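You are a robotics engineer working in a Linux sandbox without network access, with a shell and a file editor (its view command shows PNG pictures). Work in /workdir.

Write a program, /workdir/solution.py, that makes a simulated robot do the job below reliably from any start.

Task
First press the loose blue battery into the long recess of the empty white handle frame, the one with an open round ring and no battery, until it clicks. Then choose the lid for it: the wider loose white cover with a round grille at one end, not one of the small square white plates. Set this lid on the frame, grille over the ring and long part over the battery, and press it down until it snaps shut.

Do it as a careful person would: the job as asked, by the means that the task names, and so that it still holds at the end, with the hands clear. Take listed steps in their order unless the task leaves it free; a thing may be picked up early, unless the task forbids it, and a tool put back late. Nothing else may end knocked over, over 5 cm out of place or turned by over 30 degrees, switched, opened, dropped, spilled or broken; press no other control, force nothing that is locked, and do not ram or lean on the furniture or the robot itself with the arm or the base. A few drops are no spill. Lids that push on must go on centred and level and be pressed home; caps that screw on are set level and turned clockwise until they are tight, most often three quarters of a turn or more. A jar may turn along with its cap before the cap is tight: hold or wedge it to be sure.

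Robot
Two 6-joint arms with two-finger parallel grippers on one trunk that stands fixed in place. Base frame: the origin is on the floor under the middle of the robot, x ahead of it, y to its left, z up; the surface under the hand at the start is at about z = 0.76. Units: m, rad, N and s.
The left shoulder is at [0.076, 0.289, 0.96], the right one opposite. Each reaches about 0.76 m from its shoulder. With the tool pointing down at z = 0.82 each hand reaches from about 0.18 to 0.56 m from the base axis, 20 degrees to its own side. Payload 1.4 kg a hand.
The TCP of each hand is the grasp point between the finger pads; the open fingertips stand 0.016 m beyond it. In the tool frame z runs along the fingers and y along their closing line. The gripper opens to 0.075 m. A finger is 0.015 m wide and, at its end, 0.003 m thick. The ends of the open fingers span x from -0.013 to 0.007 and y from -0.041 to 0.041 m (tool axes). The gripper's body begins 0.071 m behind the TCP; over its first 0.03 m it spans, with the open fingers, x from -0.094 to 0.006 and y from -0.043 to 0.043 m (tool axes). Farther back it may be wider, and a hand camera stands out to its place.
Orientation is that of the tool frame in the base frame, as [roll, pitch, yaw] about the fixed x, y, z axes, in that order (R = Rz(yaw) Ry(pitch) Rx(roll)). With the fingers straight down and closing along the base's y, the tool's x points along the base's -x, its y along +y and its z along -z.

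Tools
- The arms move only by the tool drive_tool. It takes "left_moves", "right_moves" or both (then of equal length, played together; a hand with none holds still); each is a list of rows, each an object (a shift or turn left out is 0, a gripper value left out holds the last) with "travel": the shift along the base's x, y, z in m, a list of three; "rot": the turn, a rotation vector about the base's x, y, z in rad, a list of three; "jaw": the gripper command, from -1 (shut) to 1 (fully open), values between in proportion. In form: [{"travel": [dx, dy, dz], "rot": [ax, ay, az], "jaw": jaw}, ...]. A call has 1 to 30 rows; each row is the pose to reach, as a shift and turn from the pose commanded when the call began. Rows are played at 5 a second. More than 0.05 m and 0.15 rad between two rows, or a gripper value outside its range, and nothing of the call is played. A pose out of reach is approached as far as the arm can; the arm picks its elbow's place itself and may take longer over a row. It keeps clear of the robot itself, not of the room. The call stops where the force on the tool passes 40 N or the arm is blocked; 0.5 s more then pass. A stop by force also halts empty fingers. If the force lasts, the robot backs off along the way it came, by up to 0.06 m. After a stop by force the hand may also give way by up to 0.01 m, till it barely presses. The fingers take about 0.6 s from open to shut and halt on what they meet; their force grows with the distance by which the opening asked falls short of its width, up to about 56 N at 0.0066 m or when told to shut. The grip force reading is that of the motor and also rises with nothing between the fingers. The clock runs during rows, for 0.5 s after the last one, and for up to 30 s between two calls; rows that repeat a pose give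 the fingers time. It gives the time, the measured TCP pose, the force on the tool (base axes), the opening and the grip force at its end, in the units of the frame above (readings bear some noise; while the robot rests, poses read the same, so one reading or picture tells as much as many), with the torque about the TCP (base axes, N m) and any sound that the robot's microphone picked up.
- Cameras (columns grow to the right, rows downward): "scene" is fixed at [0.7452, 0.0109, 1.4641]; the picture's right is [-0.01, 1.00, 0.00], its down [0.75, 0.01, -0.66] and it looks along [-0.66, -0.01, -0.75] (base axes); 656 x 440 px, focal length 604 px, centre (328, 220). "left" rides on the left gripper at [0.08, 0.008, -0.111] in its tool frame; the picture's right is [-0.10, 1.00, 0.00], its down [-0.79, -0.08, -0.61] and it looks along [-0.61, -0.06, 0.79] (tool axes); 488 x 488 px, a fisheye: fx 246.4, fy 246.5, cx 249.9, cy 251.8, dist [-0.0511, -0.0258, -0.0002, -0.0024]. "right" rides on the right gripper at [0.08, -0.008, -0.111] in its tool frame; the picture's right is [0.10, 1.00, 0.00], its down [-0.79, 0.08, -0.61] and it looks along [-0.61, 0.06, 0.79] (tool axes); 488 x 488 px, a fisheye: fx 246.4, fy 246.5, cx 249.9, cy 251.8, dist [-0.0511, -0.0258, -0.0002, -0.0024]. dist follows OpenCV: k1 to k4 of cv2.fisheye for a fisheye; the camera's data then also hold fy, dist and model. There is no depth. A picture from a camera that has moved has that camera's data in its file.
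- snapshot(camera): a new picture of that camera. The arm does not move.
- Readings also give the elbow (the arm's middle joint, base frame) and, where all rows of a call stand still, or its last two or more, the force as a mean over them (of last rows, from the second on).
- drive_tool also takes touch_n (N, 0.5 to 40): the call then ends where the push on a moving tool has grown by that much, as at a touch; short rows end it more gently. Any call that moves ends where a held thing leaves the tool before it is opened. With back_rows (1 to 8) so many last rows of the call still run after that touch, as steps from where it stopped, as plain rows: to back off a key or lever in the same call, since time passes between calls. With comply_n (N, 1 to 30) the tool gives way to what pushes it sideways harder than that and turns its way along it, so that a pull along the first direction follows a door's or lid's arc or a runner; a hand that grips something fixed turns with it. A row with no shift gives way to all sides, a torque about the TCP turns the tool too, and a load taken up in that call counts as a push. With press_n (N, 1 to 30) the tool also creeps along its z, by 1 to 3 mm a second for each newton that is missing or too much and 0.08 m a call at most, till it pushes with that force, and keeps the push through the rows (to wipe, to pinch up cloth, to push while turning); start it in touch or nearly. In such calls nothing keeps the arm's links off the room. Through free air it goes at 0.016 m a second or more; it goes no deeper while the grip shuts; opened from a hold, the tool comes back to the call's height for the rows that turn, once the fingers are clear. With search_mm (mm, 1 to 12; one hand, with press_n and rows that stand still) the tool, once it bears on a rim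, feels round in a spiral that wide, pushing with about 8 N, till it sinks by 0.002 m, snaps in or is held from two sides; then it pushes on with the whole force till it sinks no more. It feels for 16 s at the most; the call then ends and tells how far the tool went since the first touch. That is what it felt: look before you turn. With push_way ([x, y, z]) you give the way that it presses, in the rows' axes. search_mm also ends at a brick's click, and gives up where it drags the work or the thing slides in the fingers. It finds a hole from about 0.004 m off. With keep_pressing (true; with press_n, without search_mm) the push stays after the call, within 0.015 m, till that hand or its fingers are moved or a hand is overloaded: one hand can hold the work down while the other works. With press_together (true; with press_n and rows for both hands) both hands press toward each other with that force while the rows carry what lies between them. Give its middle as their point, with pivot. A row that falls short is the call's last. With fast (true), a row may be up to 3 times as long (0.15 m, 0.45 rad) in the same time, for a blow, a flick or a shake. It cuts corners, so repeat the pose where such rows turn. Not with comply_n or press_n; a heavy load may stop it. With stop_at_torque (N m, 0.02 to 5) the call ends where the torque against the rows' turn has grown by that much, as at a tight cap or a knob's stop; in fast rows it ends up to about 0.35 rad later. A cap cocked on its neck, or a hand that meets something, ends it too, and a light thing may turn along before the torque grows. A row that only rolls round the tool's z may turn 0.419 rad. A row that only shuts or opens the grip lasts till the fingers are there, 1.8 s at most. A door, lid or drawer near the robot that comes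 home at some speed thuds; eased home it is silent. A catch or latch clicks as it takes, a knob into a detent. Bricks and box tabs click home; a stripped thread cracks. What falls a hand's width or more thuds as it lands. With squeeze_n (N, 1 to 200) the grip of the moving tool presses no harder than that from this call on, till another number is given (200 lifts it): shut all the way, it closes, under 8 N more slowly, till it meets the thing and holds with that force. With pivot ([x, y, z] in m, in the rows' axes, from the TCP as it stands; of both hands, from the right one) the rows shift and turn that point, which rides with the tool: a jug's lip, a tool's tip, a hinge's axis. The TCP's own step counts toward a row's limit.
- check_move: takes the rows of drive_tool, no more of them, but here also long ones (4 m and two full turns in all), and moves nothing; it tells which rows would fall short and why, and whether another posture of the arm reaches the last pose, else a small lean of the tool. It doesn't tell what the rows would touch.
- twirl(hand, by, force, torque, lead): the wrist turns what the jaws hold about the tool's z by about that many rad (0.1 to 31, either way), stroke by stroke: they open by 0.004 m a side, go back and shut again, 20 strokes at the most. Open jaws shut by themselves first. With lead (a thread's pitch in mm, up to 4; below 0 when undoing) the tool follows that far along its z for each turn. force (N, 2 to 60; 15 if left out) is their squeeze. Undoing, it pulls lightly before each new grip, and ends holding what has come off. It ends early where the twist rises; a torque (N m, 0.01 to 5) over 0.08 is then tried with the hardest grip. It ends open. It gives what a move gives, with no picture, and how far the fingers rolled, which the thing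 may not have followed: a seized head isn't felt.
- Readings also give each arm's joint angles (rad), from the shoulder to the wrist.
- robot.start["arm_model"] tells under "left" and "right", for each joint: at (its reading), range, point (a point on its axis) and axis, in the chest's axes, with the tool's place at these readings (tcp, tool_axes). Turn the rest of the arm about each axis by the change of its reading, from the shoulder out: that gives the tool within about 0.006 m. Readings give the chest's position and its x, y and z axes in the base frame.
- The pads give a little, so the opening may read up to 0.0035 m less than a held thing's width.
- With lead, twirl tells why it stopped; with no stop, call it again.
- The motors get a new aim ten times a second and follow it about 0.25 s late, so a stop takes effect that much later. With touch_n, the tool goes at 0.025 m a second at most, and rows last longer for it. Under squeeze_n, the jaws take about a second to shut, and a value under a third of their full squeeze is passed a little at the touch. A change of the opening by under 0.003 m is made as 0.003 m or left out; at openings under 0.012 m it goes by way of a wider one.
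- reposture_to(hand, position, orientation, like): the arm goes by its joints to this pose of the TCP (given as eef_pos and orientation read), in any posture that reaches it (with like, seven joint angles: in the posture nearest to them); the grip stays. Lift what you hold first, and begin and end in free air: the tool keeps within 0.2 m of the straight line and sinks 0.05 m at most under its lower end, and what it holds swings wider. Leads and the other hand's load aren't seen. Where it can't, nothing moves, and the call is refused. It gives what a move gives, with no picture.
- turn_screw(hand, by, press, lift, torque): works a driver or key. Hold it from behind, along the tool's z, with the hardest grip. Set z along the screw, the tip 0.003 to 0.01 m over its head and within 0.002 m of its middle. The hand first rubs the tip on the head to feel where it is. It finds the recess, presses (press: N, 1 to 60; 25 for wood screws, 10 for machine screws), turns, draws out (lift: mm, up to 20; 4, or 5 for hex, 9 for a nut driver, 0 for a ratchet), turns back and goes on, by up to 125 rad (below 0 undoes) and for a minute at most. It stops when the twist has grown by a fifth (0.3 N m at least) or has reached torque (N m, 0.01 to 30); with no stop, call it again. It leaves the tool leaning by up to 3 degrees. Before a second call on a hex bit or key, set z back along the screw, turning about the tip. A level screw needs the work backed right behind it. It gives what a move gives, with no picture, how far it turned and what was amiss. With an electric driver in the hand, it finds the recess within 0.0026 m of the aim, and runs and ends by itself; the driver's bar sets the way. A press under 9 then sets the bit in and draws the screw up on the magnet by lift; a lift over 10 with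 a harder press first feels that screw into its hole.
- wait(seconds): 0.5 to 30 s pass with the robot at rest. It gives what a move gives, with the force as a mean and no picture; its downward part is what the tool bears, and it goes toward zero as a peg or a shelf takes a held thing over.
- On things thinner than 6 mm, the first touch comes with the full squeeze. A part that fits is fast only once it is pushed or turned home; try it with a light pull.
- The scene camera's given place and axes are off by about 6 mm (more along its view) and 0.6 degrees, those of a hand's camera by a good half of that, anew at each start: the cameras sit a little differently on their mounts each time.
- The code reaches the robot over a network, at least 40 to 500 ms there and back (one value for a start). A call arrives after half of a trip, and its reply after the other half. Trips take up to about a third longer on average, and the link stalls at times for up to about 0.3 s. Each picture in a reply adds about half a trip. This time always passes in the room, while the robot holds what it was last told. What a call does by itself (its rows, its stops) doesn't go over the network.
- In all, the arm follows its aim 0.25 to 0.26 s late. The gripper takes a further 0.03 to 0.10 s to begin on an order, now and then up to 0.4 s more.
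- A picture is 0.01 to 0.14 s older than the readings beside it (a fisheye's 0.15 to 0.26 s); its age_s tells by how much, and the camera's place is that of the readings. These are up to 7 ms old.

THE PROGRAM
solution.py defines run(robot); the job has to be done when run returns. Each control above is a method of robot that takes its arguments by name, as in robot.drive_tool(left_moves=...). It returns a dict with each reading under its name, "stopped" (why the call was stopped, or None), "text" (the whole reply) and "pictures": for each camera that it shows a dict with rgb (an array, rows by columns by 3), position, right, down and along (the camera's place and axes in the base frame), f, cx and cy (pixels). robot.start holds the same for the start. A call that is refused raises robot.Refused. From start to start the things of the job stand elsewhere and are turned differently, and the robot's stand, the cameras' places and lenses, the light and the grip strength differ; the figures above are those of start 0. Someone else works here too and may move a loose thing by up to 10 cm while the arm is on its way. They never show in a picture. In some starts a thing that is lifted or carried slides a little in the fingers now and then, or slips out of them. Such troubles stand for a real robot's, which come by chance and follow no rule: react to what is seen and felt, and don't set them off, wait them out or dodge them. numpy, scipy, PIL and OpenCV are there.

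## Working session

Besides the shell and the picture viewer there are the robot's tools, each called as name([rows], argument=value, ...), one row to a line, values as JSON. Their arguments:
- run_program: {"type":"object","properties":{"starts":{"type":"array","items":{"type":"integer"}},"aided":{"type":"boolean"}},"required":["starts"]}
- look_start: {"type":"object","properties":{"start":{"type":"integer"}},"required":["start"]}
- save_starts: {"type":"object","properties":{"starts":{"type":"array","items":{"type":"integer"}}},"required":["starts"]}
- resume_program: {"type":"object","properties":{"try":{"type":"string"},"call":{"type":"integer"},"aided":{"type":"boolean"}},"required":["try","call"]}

Start 0 reads:
clock: 0.0
left_eef_pos: [0.3226, 0.0894, 0.9654]
left_orientation: [-3.14, 0.01, 3.138]
left_contact_force: [0.3, 0.4, -0.2]
left_wrist_torque: [0.0, 0.01, 0.03]
left_grip_width: 0.075
left_finger_force: 0.0
left_joint angles: [0.604, 0.379, 0.0, 1.429, 1.325, 1.576, 0.6]
left_elbow: [0.1569, 0.233, 1.205]
right_eef_pos: [0.3378, -0.2047, 0.9645]
right_orientation: [-3.138, 0.004, -3.14]
right_contact_force: [0.4, -0.3, -0.2]
right_wrist_torque: [-0.02, -0.03, 0.02]
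right_grip_width: 0.075
right_finger_force: 0.1
right_joint angles: [0.29, 0.241, 0.0, 1.614, 1.283, 1.574, 0.29]
right_elbow: [0.139, -0.2758, 1.216]
chest position: [-0.0, 0.0, 0.9601]
chest axes: [[1.0, 0.0, 0.0], [0.0, 1.0, 0.0], [0.0, 0.0, 1.0]]
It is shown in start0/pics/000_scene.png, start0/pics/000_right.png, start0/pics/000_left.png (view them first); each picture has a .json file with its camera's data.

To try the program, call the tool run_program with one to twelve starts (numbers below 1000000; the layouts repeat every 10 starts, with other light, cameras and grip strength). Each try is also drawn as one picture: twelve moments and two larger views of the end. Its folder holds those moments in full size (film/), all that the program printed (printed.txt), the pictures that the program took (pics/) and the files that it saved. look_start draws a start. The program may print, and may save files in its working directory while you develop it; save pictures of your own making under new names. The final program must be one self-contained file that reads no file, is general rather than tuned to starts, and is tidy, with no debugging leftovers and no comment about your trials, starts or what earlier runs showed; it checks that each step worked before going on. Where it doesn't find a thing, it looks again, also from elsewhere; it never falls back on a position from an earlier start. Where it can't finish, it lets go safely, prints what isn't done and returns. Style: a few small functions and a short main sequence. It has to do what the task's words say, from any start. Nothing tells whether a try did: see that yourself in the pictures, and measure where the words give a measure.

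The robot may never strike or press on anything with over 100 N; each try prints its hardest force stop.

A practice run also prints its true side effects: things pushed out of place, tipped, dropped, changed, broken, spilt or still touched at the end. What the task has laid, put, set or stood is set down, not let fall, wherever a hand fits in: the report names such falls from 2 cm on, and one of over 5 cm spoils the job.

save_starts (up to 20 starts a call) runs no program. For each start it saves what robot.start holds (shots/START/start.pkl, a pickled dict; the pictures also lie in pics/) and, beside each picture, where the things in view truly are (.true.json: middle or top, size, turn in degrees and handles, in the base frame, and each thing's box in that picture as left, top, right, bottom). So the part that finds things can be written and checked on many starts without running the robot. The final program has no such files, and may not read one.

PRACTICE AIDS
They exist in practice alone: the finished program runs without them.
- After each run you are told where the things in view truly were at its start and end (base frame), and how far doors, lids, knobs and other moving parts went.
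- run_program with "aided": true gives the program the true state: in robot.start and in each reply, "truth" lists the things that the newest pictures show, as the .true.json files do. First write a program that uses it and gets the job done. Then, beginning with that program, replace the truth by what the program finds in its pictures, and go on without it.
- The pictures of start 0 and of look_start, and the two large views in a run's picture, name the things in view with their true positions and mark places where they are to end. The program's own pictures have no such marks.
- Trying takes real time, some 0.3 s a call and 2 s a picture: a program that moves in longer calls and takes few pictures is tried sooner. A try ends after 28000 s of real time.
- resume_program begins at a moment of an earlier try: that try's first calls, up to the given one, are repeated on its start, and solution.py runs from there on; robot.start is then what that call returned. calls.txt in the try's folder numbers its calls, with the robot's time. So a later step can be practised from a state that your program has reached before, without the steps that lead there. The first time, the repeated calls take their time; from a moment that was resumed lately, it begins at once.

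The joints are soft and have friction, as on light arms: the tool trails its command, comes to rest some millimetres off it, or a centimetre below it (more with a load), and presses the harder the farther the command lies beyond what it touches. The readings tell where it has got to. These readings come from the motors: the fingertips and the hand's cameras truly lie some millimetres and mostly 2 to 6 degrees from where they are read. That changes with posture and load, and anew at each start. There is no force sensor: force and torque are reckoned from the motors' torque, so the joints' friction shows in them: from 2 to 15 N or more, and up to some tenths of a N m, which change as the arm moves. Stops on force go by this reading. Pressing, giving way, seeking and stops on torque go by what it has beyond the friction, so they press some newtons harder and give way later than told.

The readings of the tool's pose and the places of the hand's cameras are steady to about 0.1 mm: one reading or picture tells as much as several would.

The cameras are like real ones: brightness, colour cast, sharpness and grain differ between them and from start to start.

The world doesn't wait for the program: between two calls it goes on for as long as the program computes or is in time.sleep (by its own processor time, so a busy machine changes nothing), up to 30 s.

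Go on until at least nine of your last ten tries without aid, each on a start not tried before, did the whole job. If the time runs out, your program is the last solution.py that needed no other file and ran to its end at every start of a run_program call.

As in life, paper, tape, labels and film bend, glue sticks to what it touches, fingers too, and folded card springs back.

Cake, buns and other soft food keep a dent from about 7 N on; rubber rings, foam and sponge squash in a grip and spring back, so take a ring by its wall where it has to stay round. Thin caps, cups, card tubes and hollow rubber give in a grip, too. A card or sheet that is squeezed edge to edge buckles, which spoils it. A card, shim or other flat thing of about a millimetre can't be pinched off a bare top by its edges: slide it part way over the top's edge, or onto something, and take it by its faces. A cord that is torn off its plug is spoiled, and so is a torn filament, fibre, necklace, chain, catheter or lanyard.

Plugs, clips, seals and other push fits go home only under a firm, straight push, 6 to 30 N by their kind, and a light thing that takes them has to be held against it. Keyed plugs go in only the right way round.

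```bash
cd /workdir; ls -laR . | head -50; cat start0/pics/*.json; python3 -c "import cv2,scipy,numpy;print(cv2.__version__,scipy.__version__,numpy.__version__)"; nproc; free -g
```

```text
.:
total 16
drwxr-xr-x  4 agent agent 4096 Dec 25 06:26 .
drwxr-xr-x 22 root  root  4096 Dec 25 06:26 ..
drwxr-xr-x  2 agent agent 4096 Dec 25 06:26 pics
drwxr-xr-x  3 agent agent 4096 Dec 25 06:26 start0

./pics:
total 8
drwxr-xr-x 2 agent agent 4096 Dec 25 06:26 .
drwxr-xr-x 4 agent agent 4096 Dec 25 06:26 ..

./start0:
total 12
drwxr-xr-x 3 agent agent 4096 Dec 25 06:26 .
drwxr-xr-x 4 agent agent 4096 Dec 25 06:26 ..
drwxr-xr-x 2 agent agent 4096 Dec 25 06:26 pics

./start0/pics:
total 992
drwxr-xr-x 2 agent agent   4096 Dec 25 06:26 .
drwxr-xr-x 3 agent agent   4096 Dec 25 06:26 ..
-rw-r--r-- 1 agent agent    277 Jan  1  1970 000_left.json
-rw-r--r-- 1 agent agent 348584 Jan  1  1970 000_left.png
-rw-r--r-- 1 agent agent    278 Jan  1  1970 000_right.json
-rw-r--r-- 1 agent agent 254827 Jan  1  1970 000_right.png
-rw-r--r-- 1 agent agent    193 Jan  1  1970 000_scene.json
-rw-r--r-- 1 agent agent 382662 Jan  1  1970 000_scene.png
{"position": [0.2415, 0.0987, 1.0753], "right": [0.1015, 0.9948, -0.0007], "down": [0.7806, -0.0793, 0.62], "along": [0.6167, -0.0635, -0.7846], "f": 246.4, "cx": 249.9, "cy": 251.8, "fy": 246.5, "dist": [-0.0511, -0.0258, -0.0002, -0.0024], "model": "fisheye", "age_s": 0.177}{"position": [0.2566, -0.2125, 1.0753], "right": [-0.0979, 0.9952, -0.004], "down": [0.7847, 0.0797, 0.6148], "along": [0.6121, 0.0571, -0.7887], "f": 246.4, "cx": 249.9, "cy": 251.8, "fy": 246.5, "dist": [-0.0511, -0.0258, -0.0002, -0.0024], "model": "fisheye", "age_s": 0.198}{"position": [0.7452, 0.0109, 1.4641], "right": [-0.0135, 0.9999, 0.0], "down": [0.7512, 0.0102, -0.66], "along":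 [-0.66, -0.0089, -0.7512], "f": 604.4, "cx": 328.0, "cy": 220.0, "age_s": 0.04}4.12.0 1.16.1 2.3.5
2
               total        used        free      shared  buff/cache   available
Mem:               3           0           3           0           0           3
Swap:              0           0           0
```

View /workdir/start0/pics/000_scene.png

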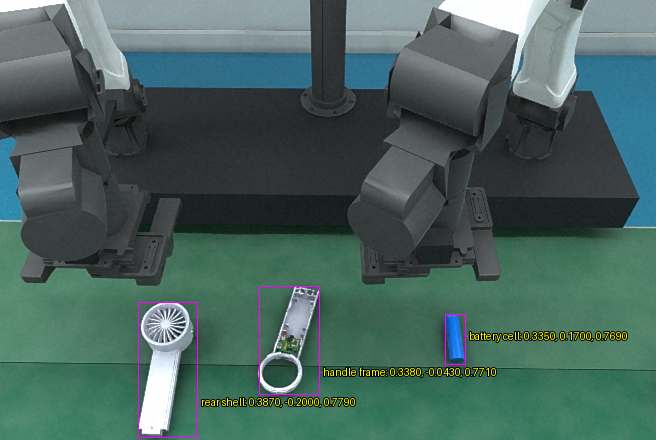

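View /workdir/start0/pics/000_right.png

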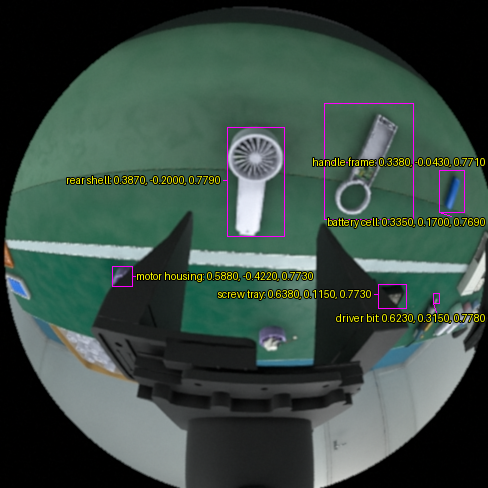

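View /workdir/start0/pics/000_left.png

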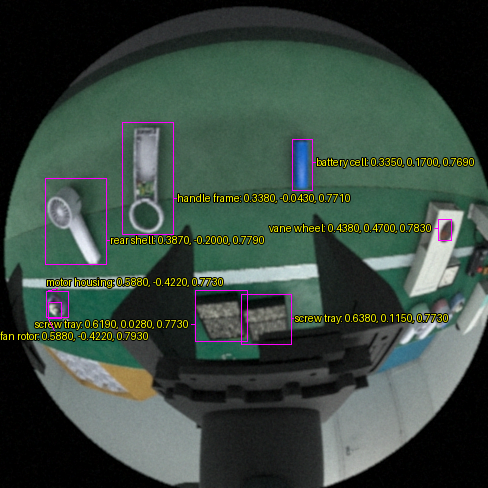

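save_starts(starts=[0,1,2,3,4,5,6,7,8,9,10,11,12,13,14,15,16,17,18,19])

```text
shots/0: start.pkl, pics/000_scene.true.json, pics/000_right.true.json, pics/000_left.true.json
shots/1: start.pkl, pics/000_scene.true.json, pics/000_right.true.json, pics/000_left.true.json
shots/2: start.pkl, pics/000_scene.true.json, pics/000_right.true.json, pics/000_left.true.json
shots/3: start.pkl, pics/000_scene.true.json, pics/000_right.true.json, pics/000_left.true.json
shots/4: start.pkl, pics/000_scene.true.json, pics/000_right.true.json, pics/000_left.true.json
shots/5: start.pkl, pics/000_scene.true.json, pics/000_right.true.json, pics/000_left.true.json
shots/6: start.pkl, pics/000_scene.true.json, pics/000_right.true.json, pics/000_left.true.json
shots/7: start.pkl, pics/000_scene.true.json, pics/000_right.true.json, pics/000_left.true.json
shots/8: start.pkl, pics/000_scene.true.json, pics/000_right.true.json, pics/000_left.true.json
shots/9: start.pkl, pics/000_scene.true.json, pics/000_right.true.json, pics/000_left.true.json
shots/10: start.pkl, pics/000_scene.true.json, pics/000_right.true.json, pics/000_left.true.json
shots/11: start.pkl, pics/000_scene.true.json, pics/000_right.true.json, pics/000_left.true.json
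shots/12: start.pkl, pics/000_scene.true.json, pics/000_right.true.json, pics/000_left.true.json
shots/13: start.pkl, pics/000_scene.true.json, pics/000_right.true.json, pics/000_left.true.json
shots/14: start.pkl, pics/000_scene.true.json, pics/000_right.true.json, pics/000_left.true.json
shots/15: start.pkl, pics/000_scene.true.json, pics/000_right.true.json, pics/000_left.true.json
shots/16: start.pkl, pics/000_scene.true.json, pics/000_right.true.json, pics/000_left.true.json
shots/17: start.pkl, pics/000_scene.true.json, pics/000_right.true.json, pics/000_left.true.json
shots/18: start.pkl, pics/000_scene.true.json, pics/000_right.true.json, pics/000_left.true.json
shots/19: start.pkl, pics/000_scene.true.json, pics/000_right.true.json, pics/000_left.true.json
```

```bash
cd /workdir; ls -R shots/0; cat shots/0/pics/000_scene.true.json; echo; cat shots/0/pics/000_right.true.json; echo; python3 -c "
import pickle,pprint
d=pickle.load(open('shots/0/start.pkl','rb'))
for k,v in d.items():
    if k=='pictures':
        for c,p in v.items(): print(c,{a:(b if a!='rgb' else b.shape) for a,b in p.items()})
    else: print(k); pprint.pprint(v,width=200)
"
python3 -c "
import cv2,numpy as np
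ims=[cv2.imread(f'shots/{i}/pics/000_scene.png') for i in range(12)]
print([i.shape for i in ims])
cv2.imwrite('pics/m0.png',np.vstack([np.hstack(ims[r*3:r*3+3]) for r in range(4)]))
"
```

```text
shots/0:
pics
start.pkl

shots/0/pics:
000_left.json
000_left.png
000_left.true.json
000_right.json
000_right.png
000_right.true.json
000_scene.json
000_scene.png
000_scene.true.json
{"time_s": 0.0, "things": [{"name": "handle frame", "centre": [0.338, -0.043, 0.771], "size": [0.054, 0.157, 0.021], "yaw": -103.0, "tilt": 0, "foot_top_z": [0.76, 0.781], "box": [259, 286, 319, 394]}, {"name": "rear shell", "centre": [0.387, -0.2, 0.779], "size": [0.062, 0.16, 0.048], "yaw": 90.0, "tilt": 6, "foot_top_z": [0.746, 0.811], "box": [138, 302, 197, 437]}, {"name": "battery cell", "centre": [0.335, 0.17, 0.769], "size": [0.018, 0.065, 0.018], "yaw": 90.0, "tilt": 0, "foot_top_z": [0.76, 0.778], "box": [445, 314, 465, 364]}, {"name": "screw tray", "centre": [0.619, 0.028, 0.773], "size": [0.082, 0.114, 0.027], "yaw": 94.0, "tilt": 0, "foot_top_z": [0.76, 0.787]}, {"name": "screw tray", "centre": [0.638, 0.115, 0.773], "size": [0.082, 0.114, 0.027], "yaw": 96.0, "tilt": 0, "foot_top_z": [0.76, 0.787]}, {"name": "fan rotor", "centre": [0.588, -0.422, 0.793], "moves": "turns", "axis": [0.0, 0.0, 1.0], "pivot": [0.588, -0.422, 0.79], "now": 0.0, "shut_open": [0.0, 360.0]}, {"name": "motor housing", "centre": [0.588, -0.422, 0.773], "size": [0.059, 0.059, 0.026], "yaw": -135.0, "tilt": 0, "foot_top_z": [0.76, 0.786]}, {"name": "driver bit", "centre": [0.623, 0.315, 0.778], "moves": "turns", "axis": [0.95, 0.32, 0.0], "pivot": [0.617, 0.312, 0.778], "now": 0.0, "shut_open": [0.0, 360.0]}, {"name": "vane wheel", "centre": [0.438, 0.47, 0.783], "moves": "turns", "axis": [0.0, 0.0, 1.0], "pivot":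 [0.438, 0.47, 0.782], "now": 0.0, "shut_open": [0.0, 360.0]}]}
{"time_s": 0.0, "things": [{"name": "handle frame", "centre": [0.338, -0.043, 0.771], "size": [0.054, 0.157, 0.021], "yaw": -103.0, "tilt": 0, "foot_top_z": [0.76, 0.781], "box": [324, 103, 413, 219]}, {"name": "rear shell", "centre": [0.387, -0.2, 0.779], "size": [0.062, 0.16, 0.048], "yaw": 90.0, "tilt": 6, "foot_top_z": [0.746, 0.811], "box": [227, 127, 284, 236]}, {"name": "battery cell", "centre": [0.335, 0.17, 0.769], "size": [0.018, 0.065, 0.018], "yaw": 90.0, "tilt": 0, "foot_top_z": [0.76, 0.778], "box": [439, 170, 464, 212]}, {"name": "screw tray", "centre": [0.619, 0.028, 0.773], "size": [0.082, 0.114, 0.027], "yaw": 94.0, "tilt": 0, "foot_top_z": [0.76, 0.787]}, {"name": "screw tray", "centre": [0.638, 0.115, 0.773], "size": [0.082, 0.114, 0.027], "yaw": 96.0, "tilt": 0, "foot_top_z": [0.76, 0.787], "box": [378, 284, 406, 308]}, {"name": "fan rotor", "centre": [0.588, -0.422, 0.793], "moves": "turns", "axis": [0.0, 0.0, 1.0], "pivot": [0.588, -0.422, 0.79], "now": 0.0, "shut_open": [0.0, 360.0]}, {"name": "motor housing", "centre": [0.588, -0.422, 0.773], "size": [0.059, 0.059, 0.026], "yaw": -135.0, "tilt": 0, "foot_top_z": [0.76, 0.786], "box": [112, 266, 132, 286]}, {"name": "driver bit", "centre": [0.623, 0.315, 0.778], "moves": "turns", "axis": [0.95, 0.32, 0.0], "pivot": [0.617, 0.312, 0.778], "now": 0.0, "shut_open": [0.0, 360.0], "box": [433, 293, 439, 303]}, {"name": "vane wheel", "centre": [0.438, 0.47, 0.783], "moves": "turns", "axis": [0.0, 0.0, 1.0], "pivot": [0.438, 0.47, 0.782], "now": 0.0, "shut_open": [0.0, 360.0]}]}
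stopped
None
text
('clock: 0.0\n'
 'left_eef_pos: [0.3226, 0.0894, 0.9654]\n'
 'left_orientation: [-3.14, 0.01, 3.138]\n'
 'left_contact_force: [0.3, 0.4, -0.2]\n'
 'left_wrist_torque: [0.0, 0.01, 0.03]\n'
 'left_grip_width: 0.075\n'
 'left_finger_force: 0.0\n'
 'left_joint angles: [0.604, 0.379, 0.0, 1.429, 1.325, 1.576, 0.6]\n'
 'left_elbow: [0.1569, 0.233, 1.205]\n'
 'right_eef_pos: [0.3378, -0.2047, 0.9645]\n'
 'right_orientation: [-3.138, 0.004, -3.14]\n'
 'right_contact_force: [0.4, -0.3, -0.2]\n'
 'right_wrist_torque: [-0.02, -0.03, 0.02]\n'
 'right_grip_width: 0.075\n'
 'right_finger_force: 0.1\n'
 'right_joint angles: [0.29, 0.241, 0.0, 1.614, 1.283, 1.574, 0.29]\n'
 'right_elbow: [0.139, -0.2758, 1.216]\n'
 'chest position: [-0.0, 0.0, 0.9601]\n'
 'chest axes: [[1.0, 0.0, 0.0], [0.0, 1.0, 0.0], [0.0, 0.0, 1.0]]')
clock
0.0
left_eef_pos
[0.3226, 0.0894, 0.9654]
left_orientation
[-3.14, 0.01, 3.138]
left_contact_force
[0.3, 0.4, -0.2]
left_wrist_torque
[0.0, 0.01, 0.03]
left_grip_width
0.075
left_finger_force
0.0
left_joint angles
[0.604, 0.379, 0.0, 1.429, 1.325, 1.576, 0.6]
left_elbow
[0.1569, 0.233, 1.205]
right_eef_pos
[0.3378, -0.2047, 0.9645]
right_orientation
[-3.138, 0.004, -3.14]
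right_contact_force
[0.4, -0.3, -0.2]
right_wrist_torque
[-0.02, -0.03, 0.02]
right_grip_width
0.075
right_finger_force
0.1
right_joint angles
[0.29, 0.241, 0.0, 1.614, 1.283, 1.574, 0.29]
right_elbow
[0.139, -0.2758, 1.216]
chest position
[-0.0, 0.0, 0.9601]
chest axes
[[1.0, 0.0, 0.0], [0.0, 1.0, 0.0], [0.0, 0.0, 1.0]]
scene {'position': array([0.7452, 0.0109, 1.4641]), 'right': array([-0.0135,  0.9999,  0.    ]), 'down': array([ 0.7512,  0.0102, -0.66  ]), 'along': array([-0.66  , -0.0089, -0.7512]), 'f': 604.4, 'cx': 328.0, 'cy': 220.0, 'age_s': 0.04, 'rgb': (440, 656, 3)}
right {'position': array([ 0.2566, -0.2125,  1.0753]), 'right': array([-0.0979,  0.9952, -0.004 ]), 'down': array([0.7847, 0.0797, 0.6148]), 'along': array([ 0.6121,  0.0571, -0.7887]), 'f': 246.4, 'cx': 249.9, 'cy': 251.8, 'fy': 246.5, 'dist': array([-0.0511, -0.0258, -0.0002, -0.0024]), 'model': 'fisheye', 'age_s': 0.198, 'rgb': (488, 488, 3)}
left {'position': array([0.2415, 0.0987, 1.0753]), 'right': array([ 1.015e-01,  9.948e-01, -7.000e-04]), 'down': array([ 0.7806, -0.0793,  0.62  ]), 'along': array([ 0.6167, -0.0635, -0.7846]), 'f': 246.4, 'cx': 249.9, 'cy': 251.8, 'fy': 246.5, 'dist': array([-0.0511, -0.0258, -0.0002, -0.0024]), 'model': 'fisheye', 'age_s': 0.177, 'rgb': (488, 488, 3)}
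arm_model
{'left': {'at': [0.60423, 0.37856, 0.0, 1.42977, 1.32436, 1.57516, 0.60109],
          'axis': [[0.0, 0.0, -1.0], [0.5681, 0.8229, 0.0], [0.0, 0.0, 0.0], [0.5681, 0.8229, 0.0], [0.5681, 0.8229, 0.0], [0.8229, -0.5681, 0.0087], [-0.0097, 0.0013, 1.0]],
          'point': [[0.06, 0.3, -0.0409], [0.0764, 0.2886, 0.0], [0.0764, 0.2886, 0.0], [0.1567, 0.2332, 0.2453], [0.3643, 0.0899, 0.2459], [0.3974, 0.0671, 0.1723], [0.3652, 0.0895, 0.1366]],
          'range': [[-2.58309, 3.01942], [-1.53589, 2.05949], [0.0, 0.0], [0.03491, 3.05433], [-1.53589, 1.53589], [0.03491, 3.10669], [-2.05949, 2.05949]],
          'slides': [False, False, False, False, False, False, False],
          'tcp': [0.3225, 0.0894, 0.0052],
          'tool_axes': [[-1.0, 0.003, -0.0097], [0.0031, 1.0, -0.0013], [0.0097, -0.0013, -1.0]]},
 'right': {'at': [0.29007, 0.24051, 0.0, 1.6153, 1.28317, 1.57499, 0.28903],
           'axis': [[0.0, 0.0, 1.0], [-0.2861, 0.9582, 0.0], [0.0, 0.0, 0.0], [-0.2861, 0.9582, 0.0], [-0.2861, 0.9582, 0.0], [-0.9582, -0.2861, -0.0026], [0.0037, -0.0033, -1.0]],
           'point': [[0.06, -0.3, -0.0409], [0.0792, -0.2943, 0.0], [0.0792, -0.2943, 0.0], [0.1394, -0.2763, 0.2564], [0.3809, -0.2042, 0.2451], [0.4189, -0.1928, 0.1712], [0.3812, -0.2043, 0.1358]],
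           'range': [[-2.58309, 3.01942], [-1.53589, 2.05949], [0.0, 0.0], [0.03491, 3.05433], [-1.53589, 1.53589], [0.03491, 3.10669], [-2.05949, 2.05949]],
           'slides': [False, False, False, False, False, False, False],
           'tcp': [0.3377, -0.2047, 0.0046],
           'tool_axes': [[-1.0, -0.0012, -0.0037], [-0.0012, 1.0, -0.0033], [0.0037, -0.0033, -1.0]]}}
[(440, 656, 3), (440, 656, 3), (440, 656, 3), (440, 656, 3), (440, 656, 3), (440, 656, 3), (440, 656, 3), (440, 656, 3), (440, 656, 3), (440, 656, 3), (440, 656, 3), (440, 656, 3)]
```

View /workdir/pics/m0.png

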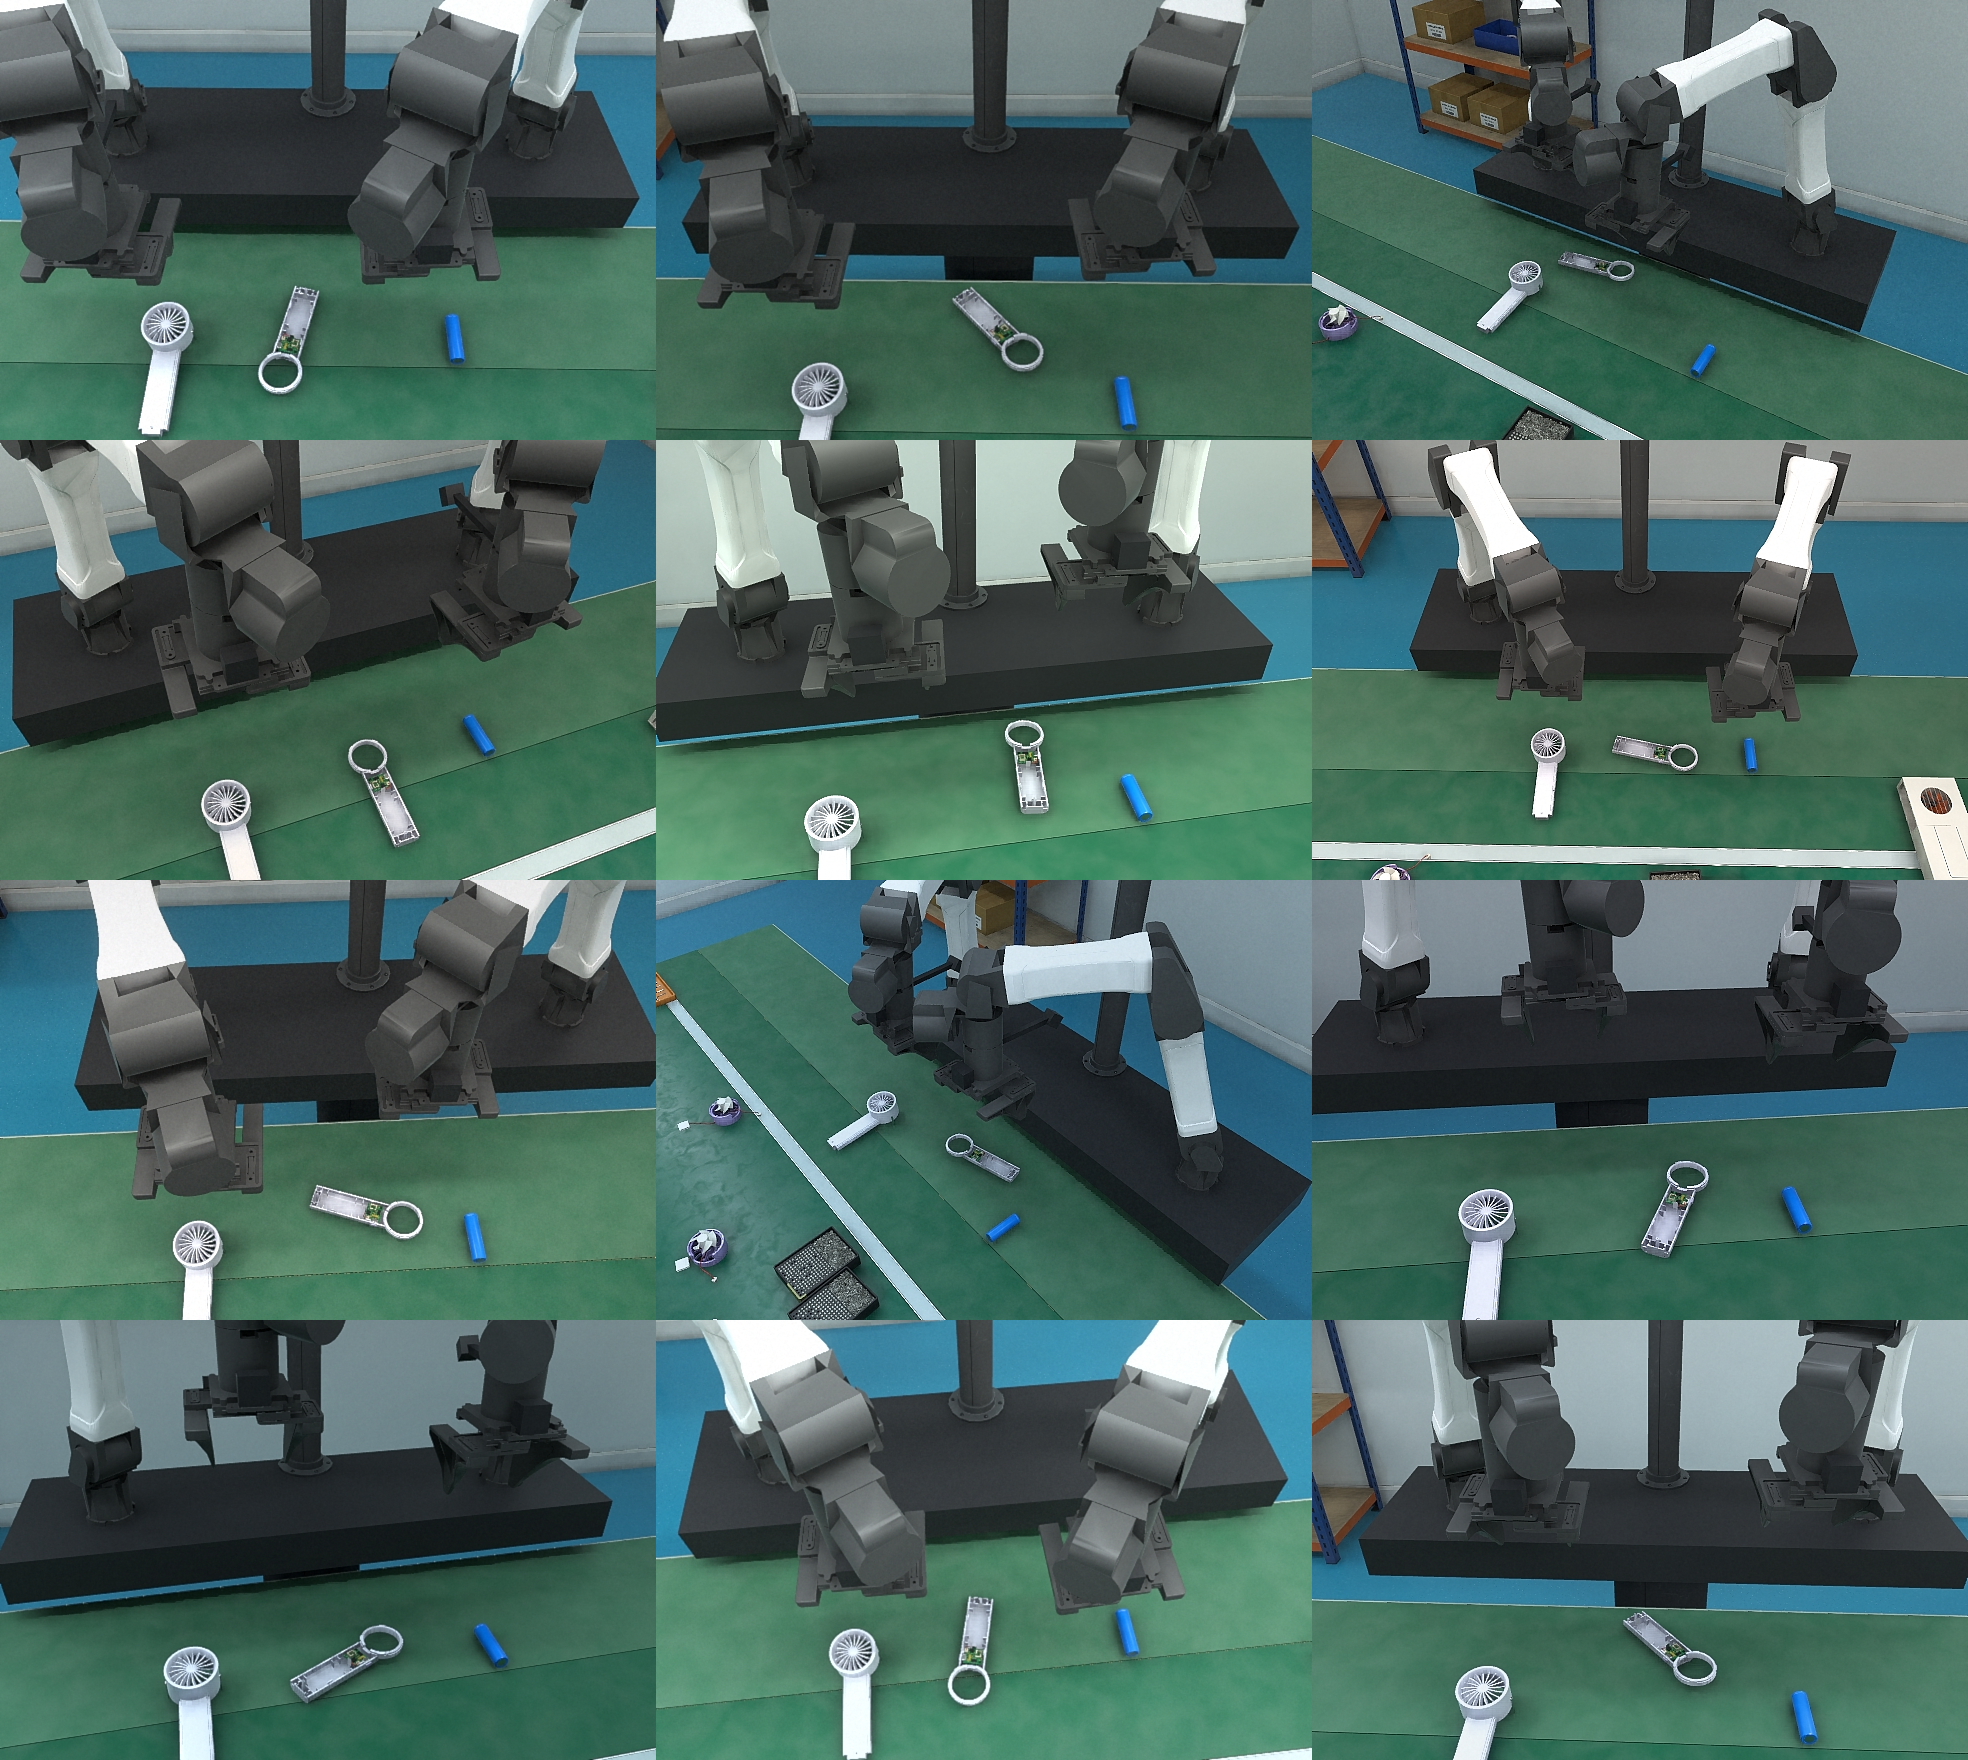

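```bash
cd /workdir; python3 -c "
import json,pickle,numpy as np
for i in range(20):
    t=json.load(open(f'shots/{i}/pics/000_scene.true.json'))['things']
    d=pickle.load(open(f'shots/{i}/start.pkl','rb'))
    print(i,'L',d['left_eef_pos'],d['left_orientation'],'R',d['right_eef_pos'],d['right_orientation'],'cam',d['pictures']['scene']['position'],d['pictures']['scene']['f'],d['pictures']['left']['f'],d['pictures']['left']['rgb'].shape, d['chest position'])
    for x in t:
        if x['name'] in ('handle frame','rear shell','battery cell'): print('    ',x['name'],x['centre'],x['size'],x['yaw'],x['tilt'],x['foot_top_z'],{k:v for k,v in x.items() if k not in ('name','centre','size','yaw','tilt','foot_top_z','box')})
names=set()
for i in range(20):
  for c in ('scene','left','right'):
    for x in json.load(open(f'shots/{i}/pics/000_{c}.true.json'))['things']: names.add(x['name'])
print(names)
"
python3 -c "
import cv2,numpy as np,json
out=[]
for nm in ('handle frame','rear shell'):
  row=[]
  for i in (0,4,8,9):
    im=cv2.imread(f'shots/{i}/pics/000_scene.png')
    b=[x for x in json.load(open(f'shots/{i}/pics/000_scene.true.json'))['things'] if x['name']==nm][0]['box']
    c=((b[0]+b[2])/2,(b[1]+b[3])/2)
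    p=cv2.getRectSubPix(im,(125,125),c)
    row.append(cv2.resize(p,(500,500),interpolation=cv2.INTER_CUBIC))
  out.append(np.hstack(row))
cv2.imwrite('pics/m1.png',np.vstack(out))
"
```

```text
0 L [0.3226, 0.0894, 0.9654] [-3.14, 0.01, 3.138] R [0.3378, -0.2047, 0.9645] [-3.138, 0.004, -3.14] cam [0.7452 0.0109 1.4641] 604.4 246.4 (488, 488, 3) [-0.0, 0.0, 0.9601]
     handle frame [0.338, -0.043, 0.771] [0.054, 0.157, 0.021] -103.0 0 [0.76, 0.781] {}
     rear shell [0.387, -0.2, 0.779] [0.062, 0.16, 0.048] 90.0 6 [0.746, 0.811] {}
     battery cell [0.335, 0.17, 0.769] [0.018, 0.065, 0.018] 90.0 0 [0.76, 0.778] {}
1 L [0.304, 0.1373, 0.9656] [-3.128, 0.005, 3.138] R [0.3456, -0.1921, 0.9647] [-3.14, 0.007, -3.14] cam [0.7866 0.01   1.4428] 604.4 246.4 (488, 488, 3) [-0.0002, -0.0001, 0.9601]
     handle frame [0.275, 0.013, 0.771] [0.054, 0.157, 0.021] -50.0 0 [0.76, 0.781] {}
     rear shell [0.437, -0.2, 0.779] [0.062, 0.16, 0.048] 90.0 6 [0.746, 0.811] {}
     battery cell [0.385, 0.17, 0.769] [0.018, 0.065, 0.018] 90.0 0 [0.76, 0.778] {}
2 L [0.3142, 0.1068, 0.9648] [3.14, -0.012, -3.14] R [0.2536, -0.103, 1.0079] [-3.14, 0.005, -3.138] cam [0.9981 0.4698 1.5485] 604.4 246.4 (488, 488, 3) [0.0001, 0.0002, 0.9599]
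     handle frame [0.217, -0.07, 0.771] [0.054, 0.157, 0.021] 9.0 0 [0.76, 0.781] {}
     battery cell [0.335, 0.22, 0.769] [0.018, 0.065, 0.018] 90.0 0 [0.76, 0.778] {}
     rear shell [0.387, -0.15, 0.779] [0.062, 0.16, 0.048] 90.0 6 [0.746, 0.811] {}
3 L [0.3093, 0.1257, 0.9882] [3.14, 0.005, 3.136] R [0.2943, -0.1597, 1.0056] [-3.14, 0.011, -3.14] cam [ 0.7156 -0.2051  1.4647] 579.6 246.4 (488, 488, 3) [0.0001, 0.0001, 0.96]
     handle frame [0.369, 0.003, 0.771] [0.054, 0.157, 0.021] 90.0 0 [0.76, 0.781] {}
     battery cell [0.335, 0.17, 0.769] [0.018, 0.065, 0.018] 90.0 0 [0.76, 0.778] {}
     rear shell [0.387, -0.2, 0.779] [0.062, 0.16, 0.048] 90.0 6 [0.746, 0.811] {}
4 L [0.2506, 0.1109, 1.0187] [-3.141, 0.007, 3.138] R [0.3036, -0.1316, 0.9644] [-3.136, -0.012, -3.133] cam [ 0.808  -0.1066  1.3427] 604.4 246.4 (488, 488, 3) [-0.0001, -0.0, 0.96]
     handle frame [0.255, 0.049, 0.771] [0.054, 0.157, 0.021] 83.0 0 [0.76, 0.781] {}
     rear shell [0.387, -0.2, 0.779] [0.062, 0.16, 0.048] 90.0 6 [0.746, 0.811] {}
     battery cell [0.335, 0.17, 0.769] [0.018, 0.065, 0.018] 90.0 0 [0.76, 0.778] {}
5 L [0.3497, 0.1812, 0.9644] [-3.137, -0.002, 3.14] R [0.307, -0.1294, 0.9645] [3.131, 0.002, -3.138] cam [0.9487 0.0238 1.7273] 604.4 246.4 (488, 488, 3) [0.0, -0.0001, 0.9599]
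     handle frame [0.332, 0.045, 0.771] [0.054, 0.157, 0.021] -13.0 0 [0.76, 0.781] {}
     rear shell [0.387, -0.15, 0.779] [0.062, 0.16, 0.048] 90.0 6 [0.746, 0.811] {}
     battery cell [0.335, 0.22, 0.769] [0.018, 0.065, 0.018] 90.0 0 [0.76, 0.778] {}
6 L [0.2685, 0.0445, 0.9653] [-3.131, -0.002, 3.14] R [0.3368, -0.2056, 0.9646] [3.133, 0.002, 3.14] cam [ 0.7006 -0.0916  1.5383] 604.4 246.4 (488, 488, 3) [-0.0001, -0.0001, 0.9601]
     handle frame [0.339, -0.023, 0.771] [0.054, 0.157, 0.021] -20.0 0 [0.76, 0.781] {}
     rear shell [0.437, -0.25, 0.779] [0.062, 0.16, 0.048] 90.0 6 [0.746, 0.811] {}
     battery cell [0.385, 0.12, 0.769] [0.018, 0.065, 0.018] 90.0 0 [0.76, 0.778] {}
7 L [0.27, 0.0454, 0.9919] [-3.14, 0.009, 3.138] R [0.2971, -0.1514, 1.0017] [3.136, 0.0, 3.14] cam [0.747  0.5734 1.669 ] 604.4 246.4 (488, 488, 3) [-0.0001, -0.0, 0.9599]
     handle frame [0.261, -0.029, 0.771] [0.054, 0.157, 0.021] -165.0 0 [0.76, 0.781] {}
     battery cell [0.335, 0.12, 0.769] [0.018, 0.065, 0.018] 90.0 0 [0.76, 0.778] {}
     rear shell [0.387, -0.25, 0.779] [0.062, 0.16, 0.048] 90.0 6 [0.746, 0.811] {}
8 L [0.3287, 0.2166, 0.964] [-3.135, -0.002, -3.141] R [0.265, -0.0632, 0.9641] [-3.13, -0.002, -3.138] cam [ 0.8986 -0.032   1.2989] 604.4 246.4 (488, 488, 3) [0.0, -0.0001, 0.96]
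     handle frame [0.363, 0.073, 0.771] [0.054, 0.157, 0.021] 64.0 0 [0.76, 0.781] {}
     battery cell [0.385, 0.22, 0.769] [0.018, 0.065, 0.018] 90.0 0 [0.76, 0.778] {}
     rear shell [0.437, -0.15, 0.779] [0.062, 0.16, 0.048] 90.0 6 [0.746, 0.811] {}
9 L [0.3009, 0.1411, 0.9941] [-3.136, -0.004, -3.142] R [0.2481, -0.1116, 1.0241] [3.133, -0.003, -3.14] cam [ 0.8535 -0.158   1.2929] 604.4 246.4 (488, 488, 3) [-0.0, 0.0001, 0.9599]
     handle frame [0.328, -0.012, 0.771] [0.054, 0.157, 0.021] 27.0 0 [0.76, 0.781] {}
     battery cell [0.335, 0.17, 0.769] [0.018, 0.065, 0.018] 90.0 0 [0.76, 0.778] {}
     rear shell [0.387, -0.2, 0.779] [0.062, 0.16, 0.048] 90.0 6 [0.746, 0.811] {}
10 L [0.3234, 0.0877, 0.965] [-3.14, 0.011, 3.138] R [0.2994, -0.1483, 0.9647] [-3.14, 0.005, -3.14] cam [ 0.6748 -0.0581  1.5222] 604.4 246.4 (488, 488, 3) [-0.0001, 0.0, 0.96]
     handle frame [0.338, -0.043, 0.771] [0.054, 0.157, 0.021] -103.0 0 [0.76, 0.781] {}
     rear shell [0.387, -0.2, 0.779] [0.062, 0.16, 0.048] 90.0 6 [0.746, 0.811] {}
     battery cell [0.335, 0.17, 0.769] [0.018, 0.065, 0.018] 90.0 0 [0.76, 0.778] {}
11 L [0.3019, 0.1427, 0.9923] [-3.128, 0.005, 3.14] R [0.3043, -0.1346, 0.9648] [3.129, 0.002, -3.138] cam [0.8743 0.0075 1.3216] 604.4 246.4 (488, 488, 3) [0.0001, 0.0, 0.9599]
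     handle frame [0.275, 0.013, 0.771] [0.054, 0.157, 0.021] -50.0 0 [0.76, 0.781] {}
     rear shell [0.437, -0.2, 0.779] [0.062, 0.16, 0.048] 90.0 6 [0.746, 0.811] {}
     battery cell [0.385, 0.17, 0.769] [0.018, 0.065, 0.018] 90.0 0 [0.76, 0.778] {}
12 L [0.3026, 0.1343, 0.964] [3.14, -0.014, 3.138] R [0.2904, -0.162, 0.9951] [3.134, -0.002, -3.138] cam [0.7294 0.2539 1.4068] 604.4 246.4 (488, 488, 3) [-0.0001, 0.0, 0.9599]
     handle frame [0.217, -0.07, 0.771] [0.054, 0.157, 0.021] 9.0 0 [0.76, 0.781] {}
     battery cell [0.335, 0.22, 0.769] [0.018, 0.065, 0.018] 90.0 0 [0.76, 0.778] {}
     rear shell [0.387, -0.15, 0.779] [0.062, 0.16, 0.048] 90.0 6 [0.746, 0.811] {}
13 L [0.3116, 0.1151, 0.9961] [-3.131, -0.002, 3.136] R [0.3105, -0.1209, 0.965] [3.128, 0.003, -3.138] cam [ 0.8064 -0.2143  1.3672] 604.4 246.4 (488, 488, 3) [-0.0, -0.0, 0.9599]
     handle frame [0.369, 0.003, 0.771] [0.054, 0.157, 0.021] 90.0 0 [0.76, 0.781] {}
     rear shell [0.387, -0.2, 0.779] [0.062, 0.16, 0.048] 90.0 6 [0.746, 0.811] {}
     battery cell [0.335, 0.17, 0.769] [0.018, 0.065, 0.018] 90.0 0 [0.76, 0.778] {}
14 L [0.3101, 0.1266, 0.9649] [3.14, 0.009, 3.138] R [0.3112, -0.1128, 0.9643] [-3.136, -0.012, -3.133] cam [1.1341 0.0836 1.4796] 604.4 246.4 (488, 488, 3) [0.0, 0.0001, 0.9599]
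     handle frame [0.255, 0.049, 0.771] [0.054, 0.157, 0.021] 83.0 0 [0.76, 0.781] {}
     battery cell [0.335, 0.17, 0.769] [0.018, 0.065, 0.018] 90.0 0 [0.76, 0.778] {}
     rear shell [0.387, -0.2, 0.779] [0.062, 0.16, 0.048] 90.0 6 [0.746, 0.811] {}
15 L [0.2987, 0.1494, 1.0269] [3.138, 0.004, 3.138] R [0.2665, -0.0599, 1.0053] [3.14, 0.005, -3.14] cam [0.5997 0.2761 1.4979] 552.9 246.4 (488, 488, 3) [0.0, -0.0001, 0.96]
     handle frame [0.332, 0.045, 0.771] [0.054, 0.157, 0.021] -13.0 0 [0.76, 0.781] {}
     rear shell [0.387, -0.15, 0.779] [0.062, 0.16, 0.048] 90.0 6 [0.746, 0.811] {}
     battery cell [0.335, 0.22, 0.769] [0.018, 0.065, 0.018] 90.0 0 [0.76, 0.778] {}
16 L [0.2696, 0.0488, 0.965] [-3.141, 0.009, 3.14] R [0.2886, -0.1677, 1.0248] [3.135, 0.001, -3.141] cam [0.7673 0.2301 1.407 ] 604.4 246.4 (488, 488, 3) [0.0001, -0.0001, 0.96]
     handle frame [0.339, -0.023, 0.771] [0.054, 0.157, 0.021] -20.0 0 [0.76, 0.781] {}
     battery cell [0.385, 0.12, 0.769] [0.018, 0.065, 0.018] 90.0 0 [0.76, 0.778] {}
     rear shell [0.437, -0.25, 0.779] [0.062, 0.16, 0.048] 90.0 6 [0.746, 0.811] {}
17 L [0.27, 0.0452, 0.9651] [-3.14, 0.009, 3.137] R [0.3725, -0.1906, 0.9643] [3.136, -0.002, 3.142] cam [ 0.1311 -0.6195  1.4305] 604.4 246.4 (488, 488, 3) [0.0, 0.0, 0.96]
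     handle frame [0.261, -0.029, 0.771] [0.054, 0.157, 0.021] -165.0 0 [0.76, 0.781] {}
     rear shell [0.387, -0.25, 0.779] [0.062, 0.16, 0.048] 90.0 6 [0.746, 0.811] {}
     battery cell [0.335, 0.12, 0.769] [0.018, 0.065, 0.018] 90.0 0 [0.76, 0.778] {}
18 L [0.2775, 0.1866, 1.0056] [3.136, 0.003, 3.14] R [0.2666, -0.0567, 0.9974] [-3.129, -0.001, -3.136] cam [0.7847 0.1691 1.4242] 604.4 246.4 (488, 488, 3) [0.0, 0.0001, 0.96]
     handle frame [0.363, 0.073, 0.771] [0.054, 0.157, 0.021] 64.0 0 [0.76, 0.781] {}
     battery cell [0.385, 0.22, 0.769] [0.018, 0.065, 0.018] 90.0 0 [0.76, 0.778] {}
     rear shell [0.437, -0.15, 0.779] [0.062, 0.16, 0.048] 90.0 6 [0.746, 0.811] {}
19 L [0.3072, 0.1318, 0.9646] [3.138, 0.005, 3.14] R [0.3487, -0.1872, 0.9646] [-3.137, 0.005, -3.141] cam [ 0.8869 -0.1304  1.7881] 604.4 246.4 (488, 488, 3) [-0.0001, 0.0, 0.9601]
     handle frame [0.328, -0.012, 0.771] [0.054, 0.157, 0.021] 27.0 0 [0.76, 0.781] {}
     rear shell [0.387, -0.2, 0.779] [0.062, 0.16, 0.048] 90.0 6 [0.746, 0.811] {}
     battery cell [0.335, 0.17, 0.769] [0.018, 0.065, 0.018] 90.0 0 [0.76, 0.778] {}
{'handle frame', 'driver bit', 'fan rotor', 'air speed tester', 'motor lead', 'screw tray', 'battery cell', 'motor housing', 'rear shell', 'vane wheel'}
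```

View /workdir/pics/m1.png

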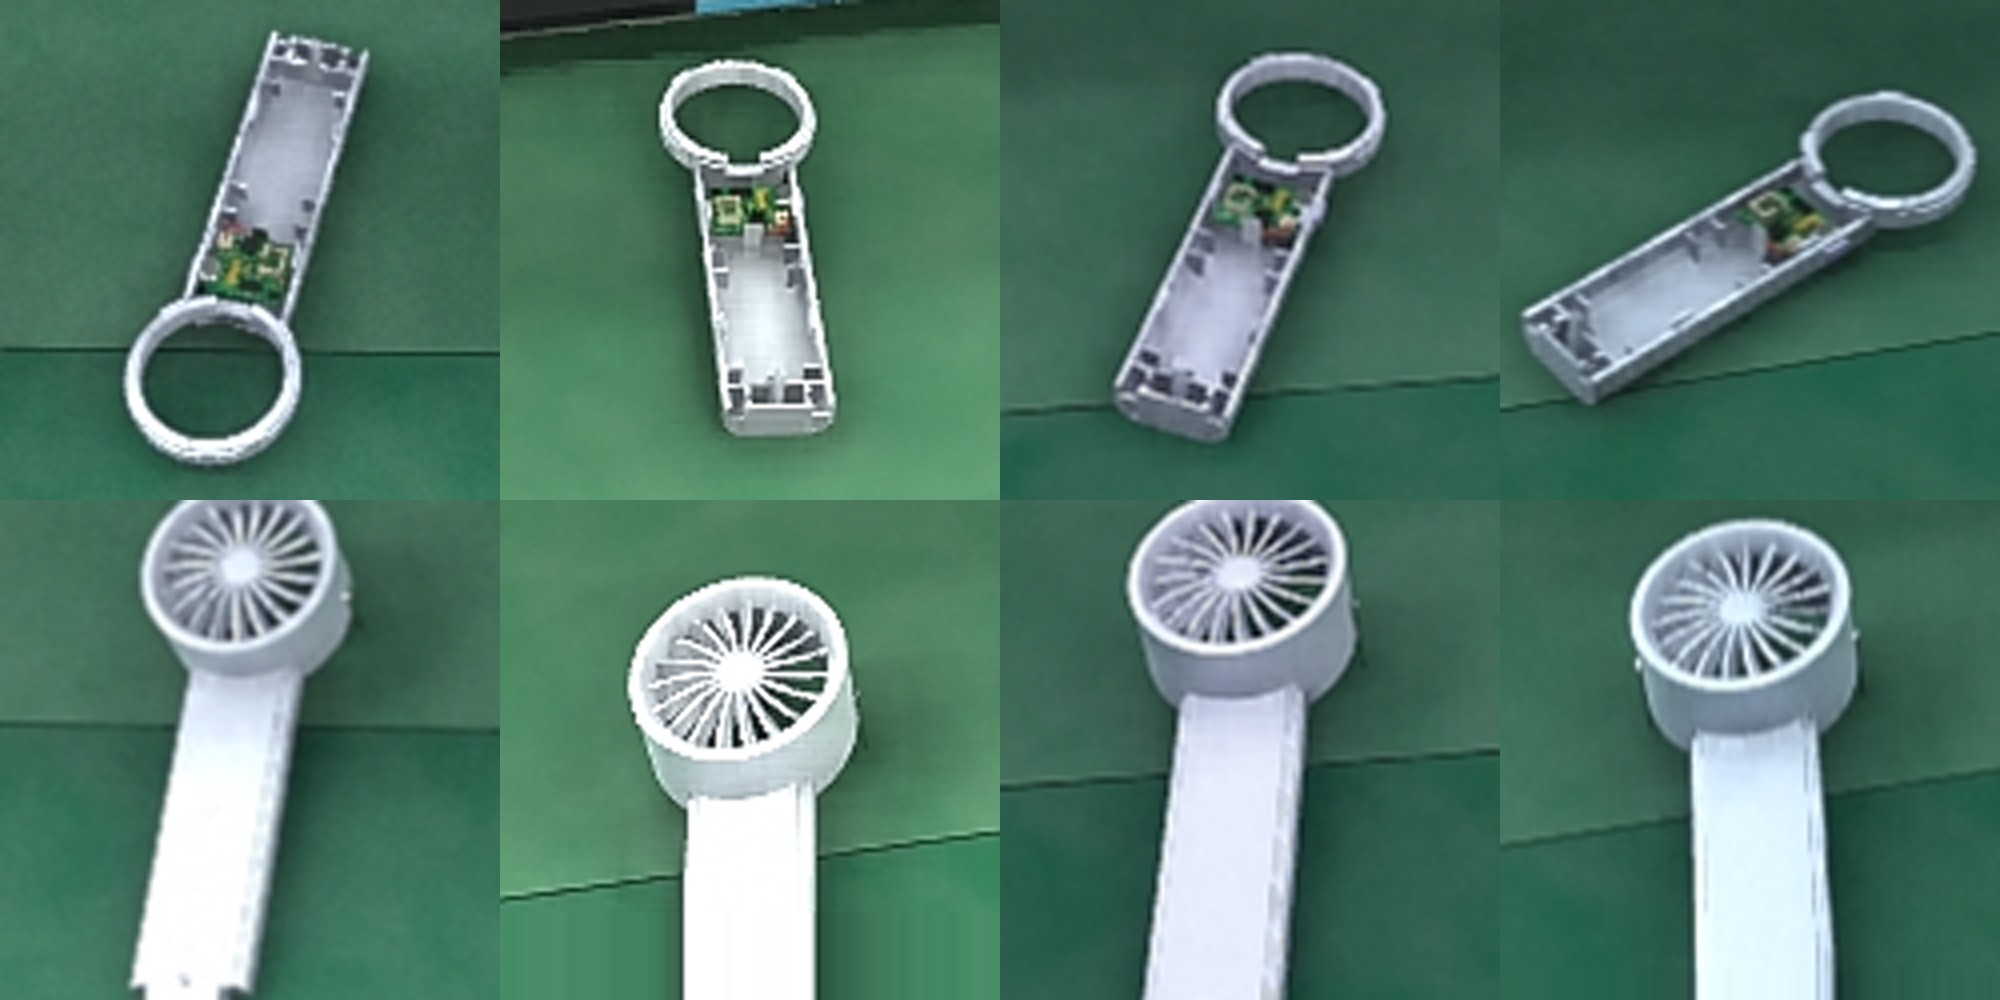

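look_start(start=4)

```text
clock: 0.0
left_eef_pos: [0.2506, 0.1109, 1.0187]
left_orientation: [-3.141, 0.007, 3.138]
left_contact_force: [-0.1, 1.0, -0.1]
left_wrist_torque: [0.03, 0.0, -0.01]
left_grip_width: 0.0751
left_finger_force: 0.1
left_joint angles: [0.681, 0.117, 0.0, 1.546, 1.473, 1.576, 0.679]
left_elbow: [0.099, 0.2679, 1.222]
right_eef_pos: [0.3036, -0.1316, 0.9644]
right_orientation: [-3.136, -0.012, -3.133]
right_contact_force: [0.6, -0.6, -0.7]
right_wrist_torque: [0.01, -0.01, -0.01]
right_grip_width: 0.0751
right_finger_force: 0.1
right_joint angles: [0.529, 0.248, 0.0, 1.611, 1.297, 1.569, 0.52]
right_elbow: [0.1331, -0.257, 1.2161]
chest position: [-0.0001, -0.0, 0.96]
chest axes: [[1.0, 0.0, 0.0], [0.0, 1.0, 0.0], [0.0, 0.0, 1.0]]
pictures: runs/002_start4/pics/000_scene.png, runs/002_start4/pics/000_right.png, runs/002_start4/pics/000_left.png
```

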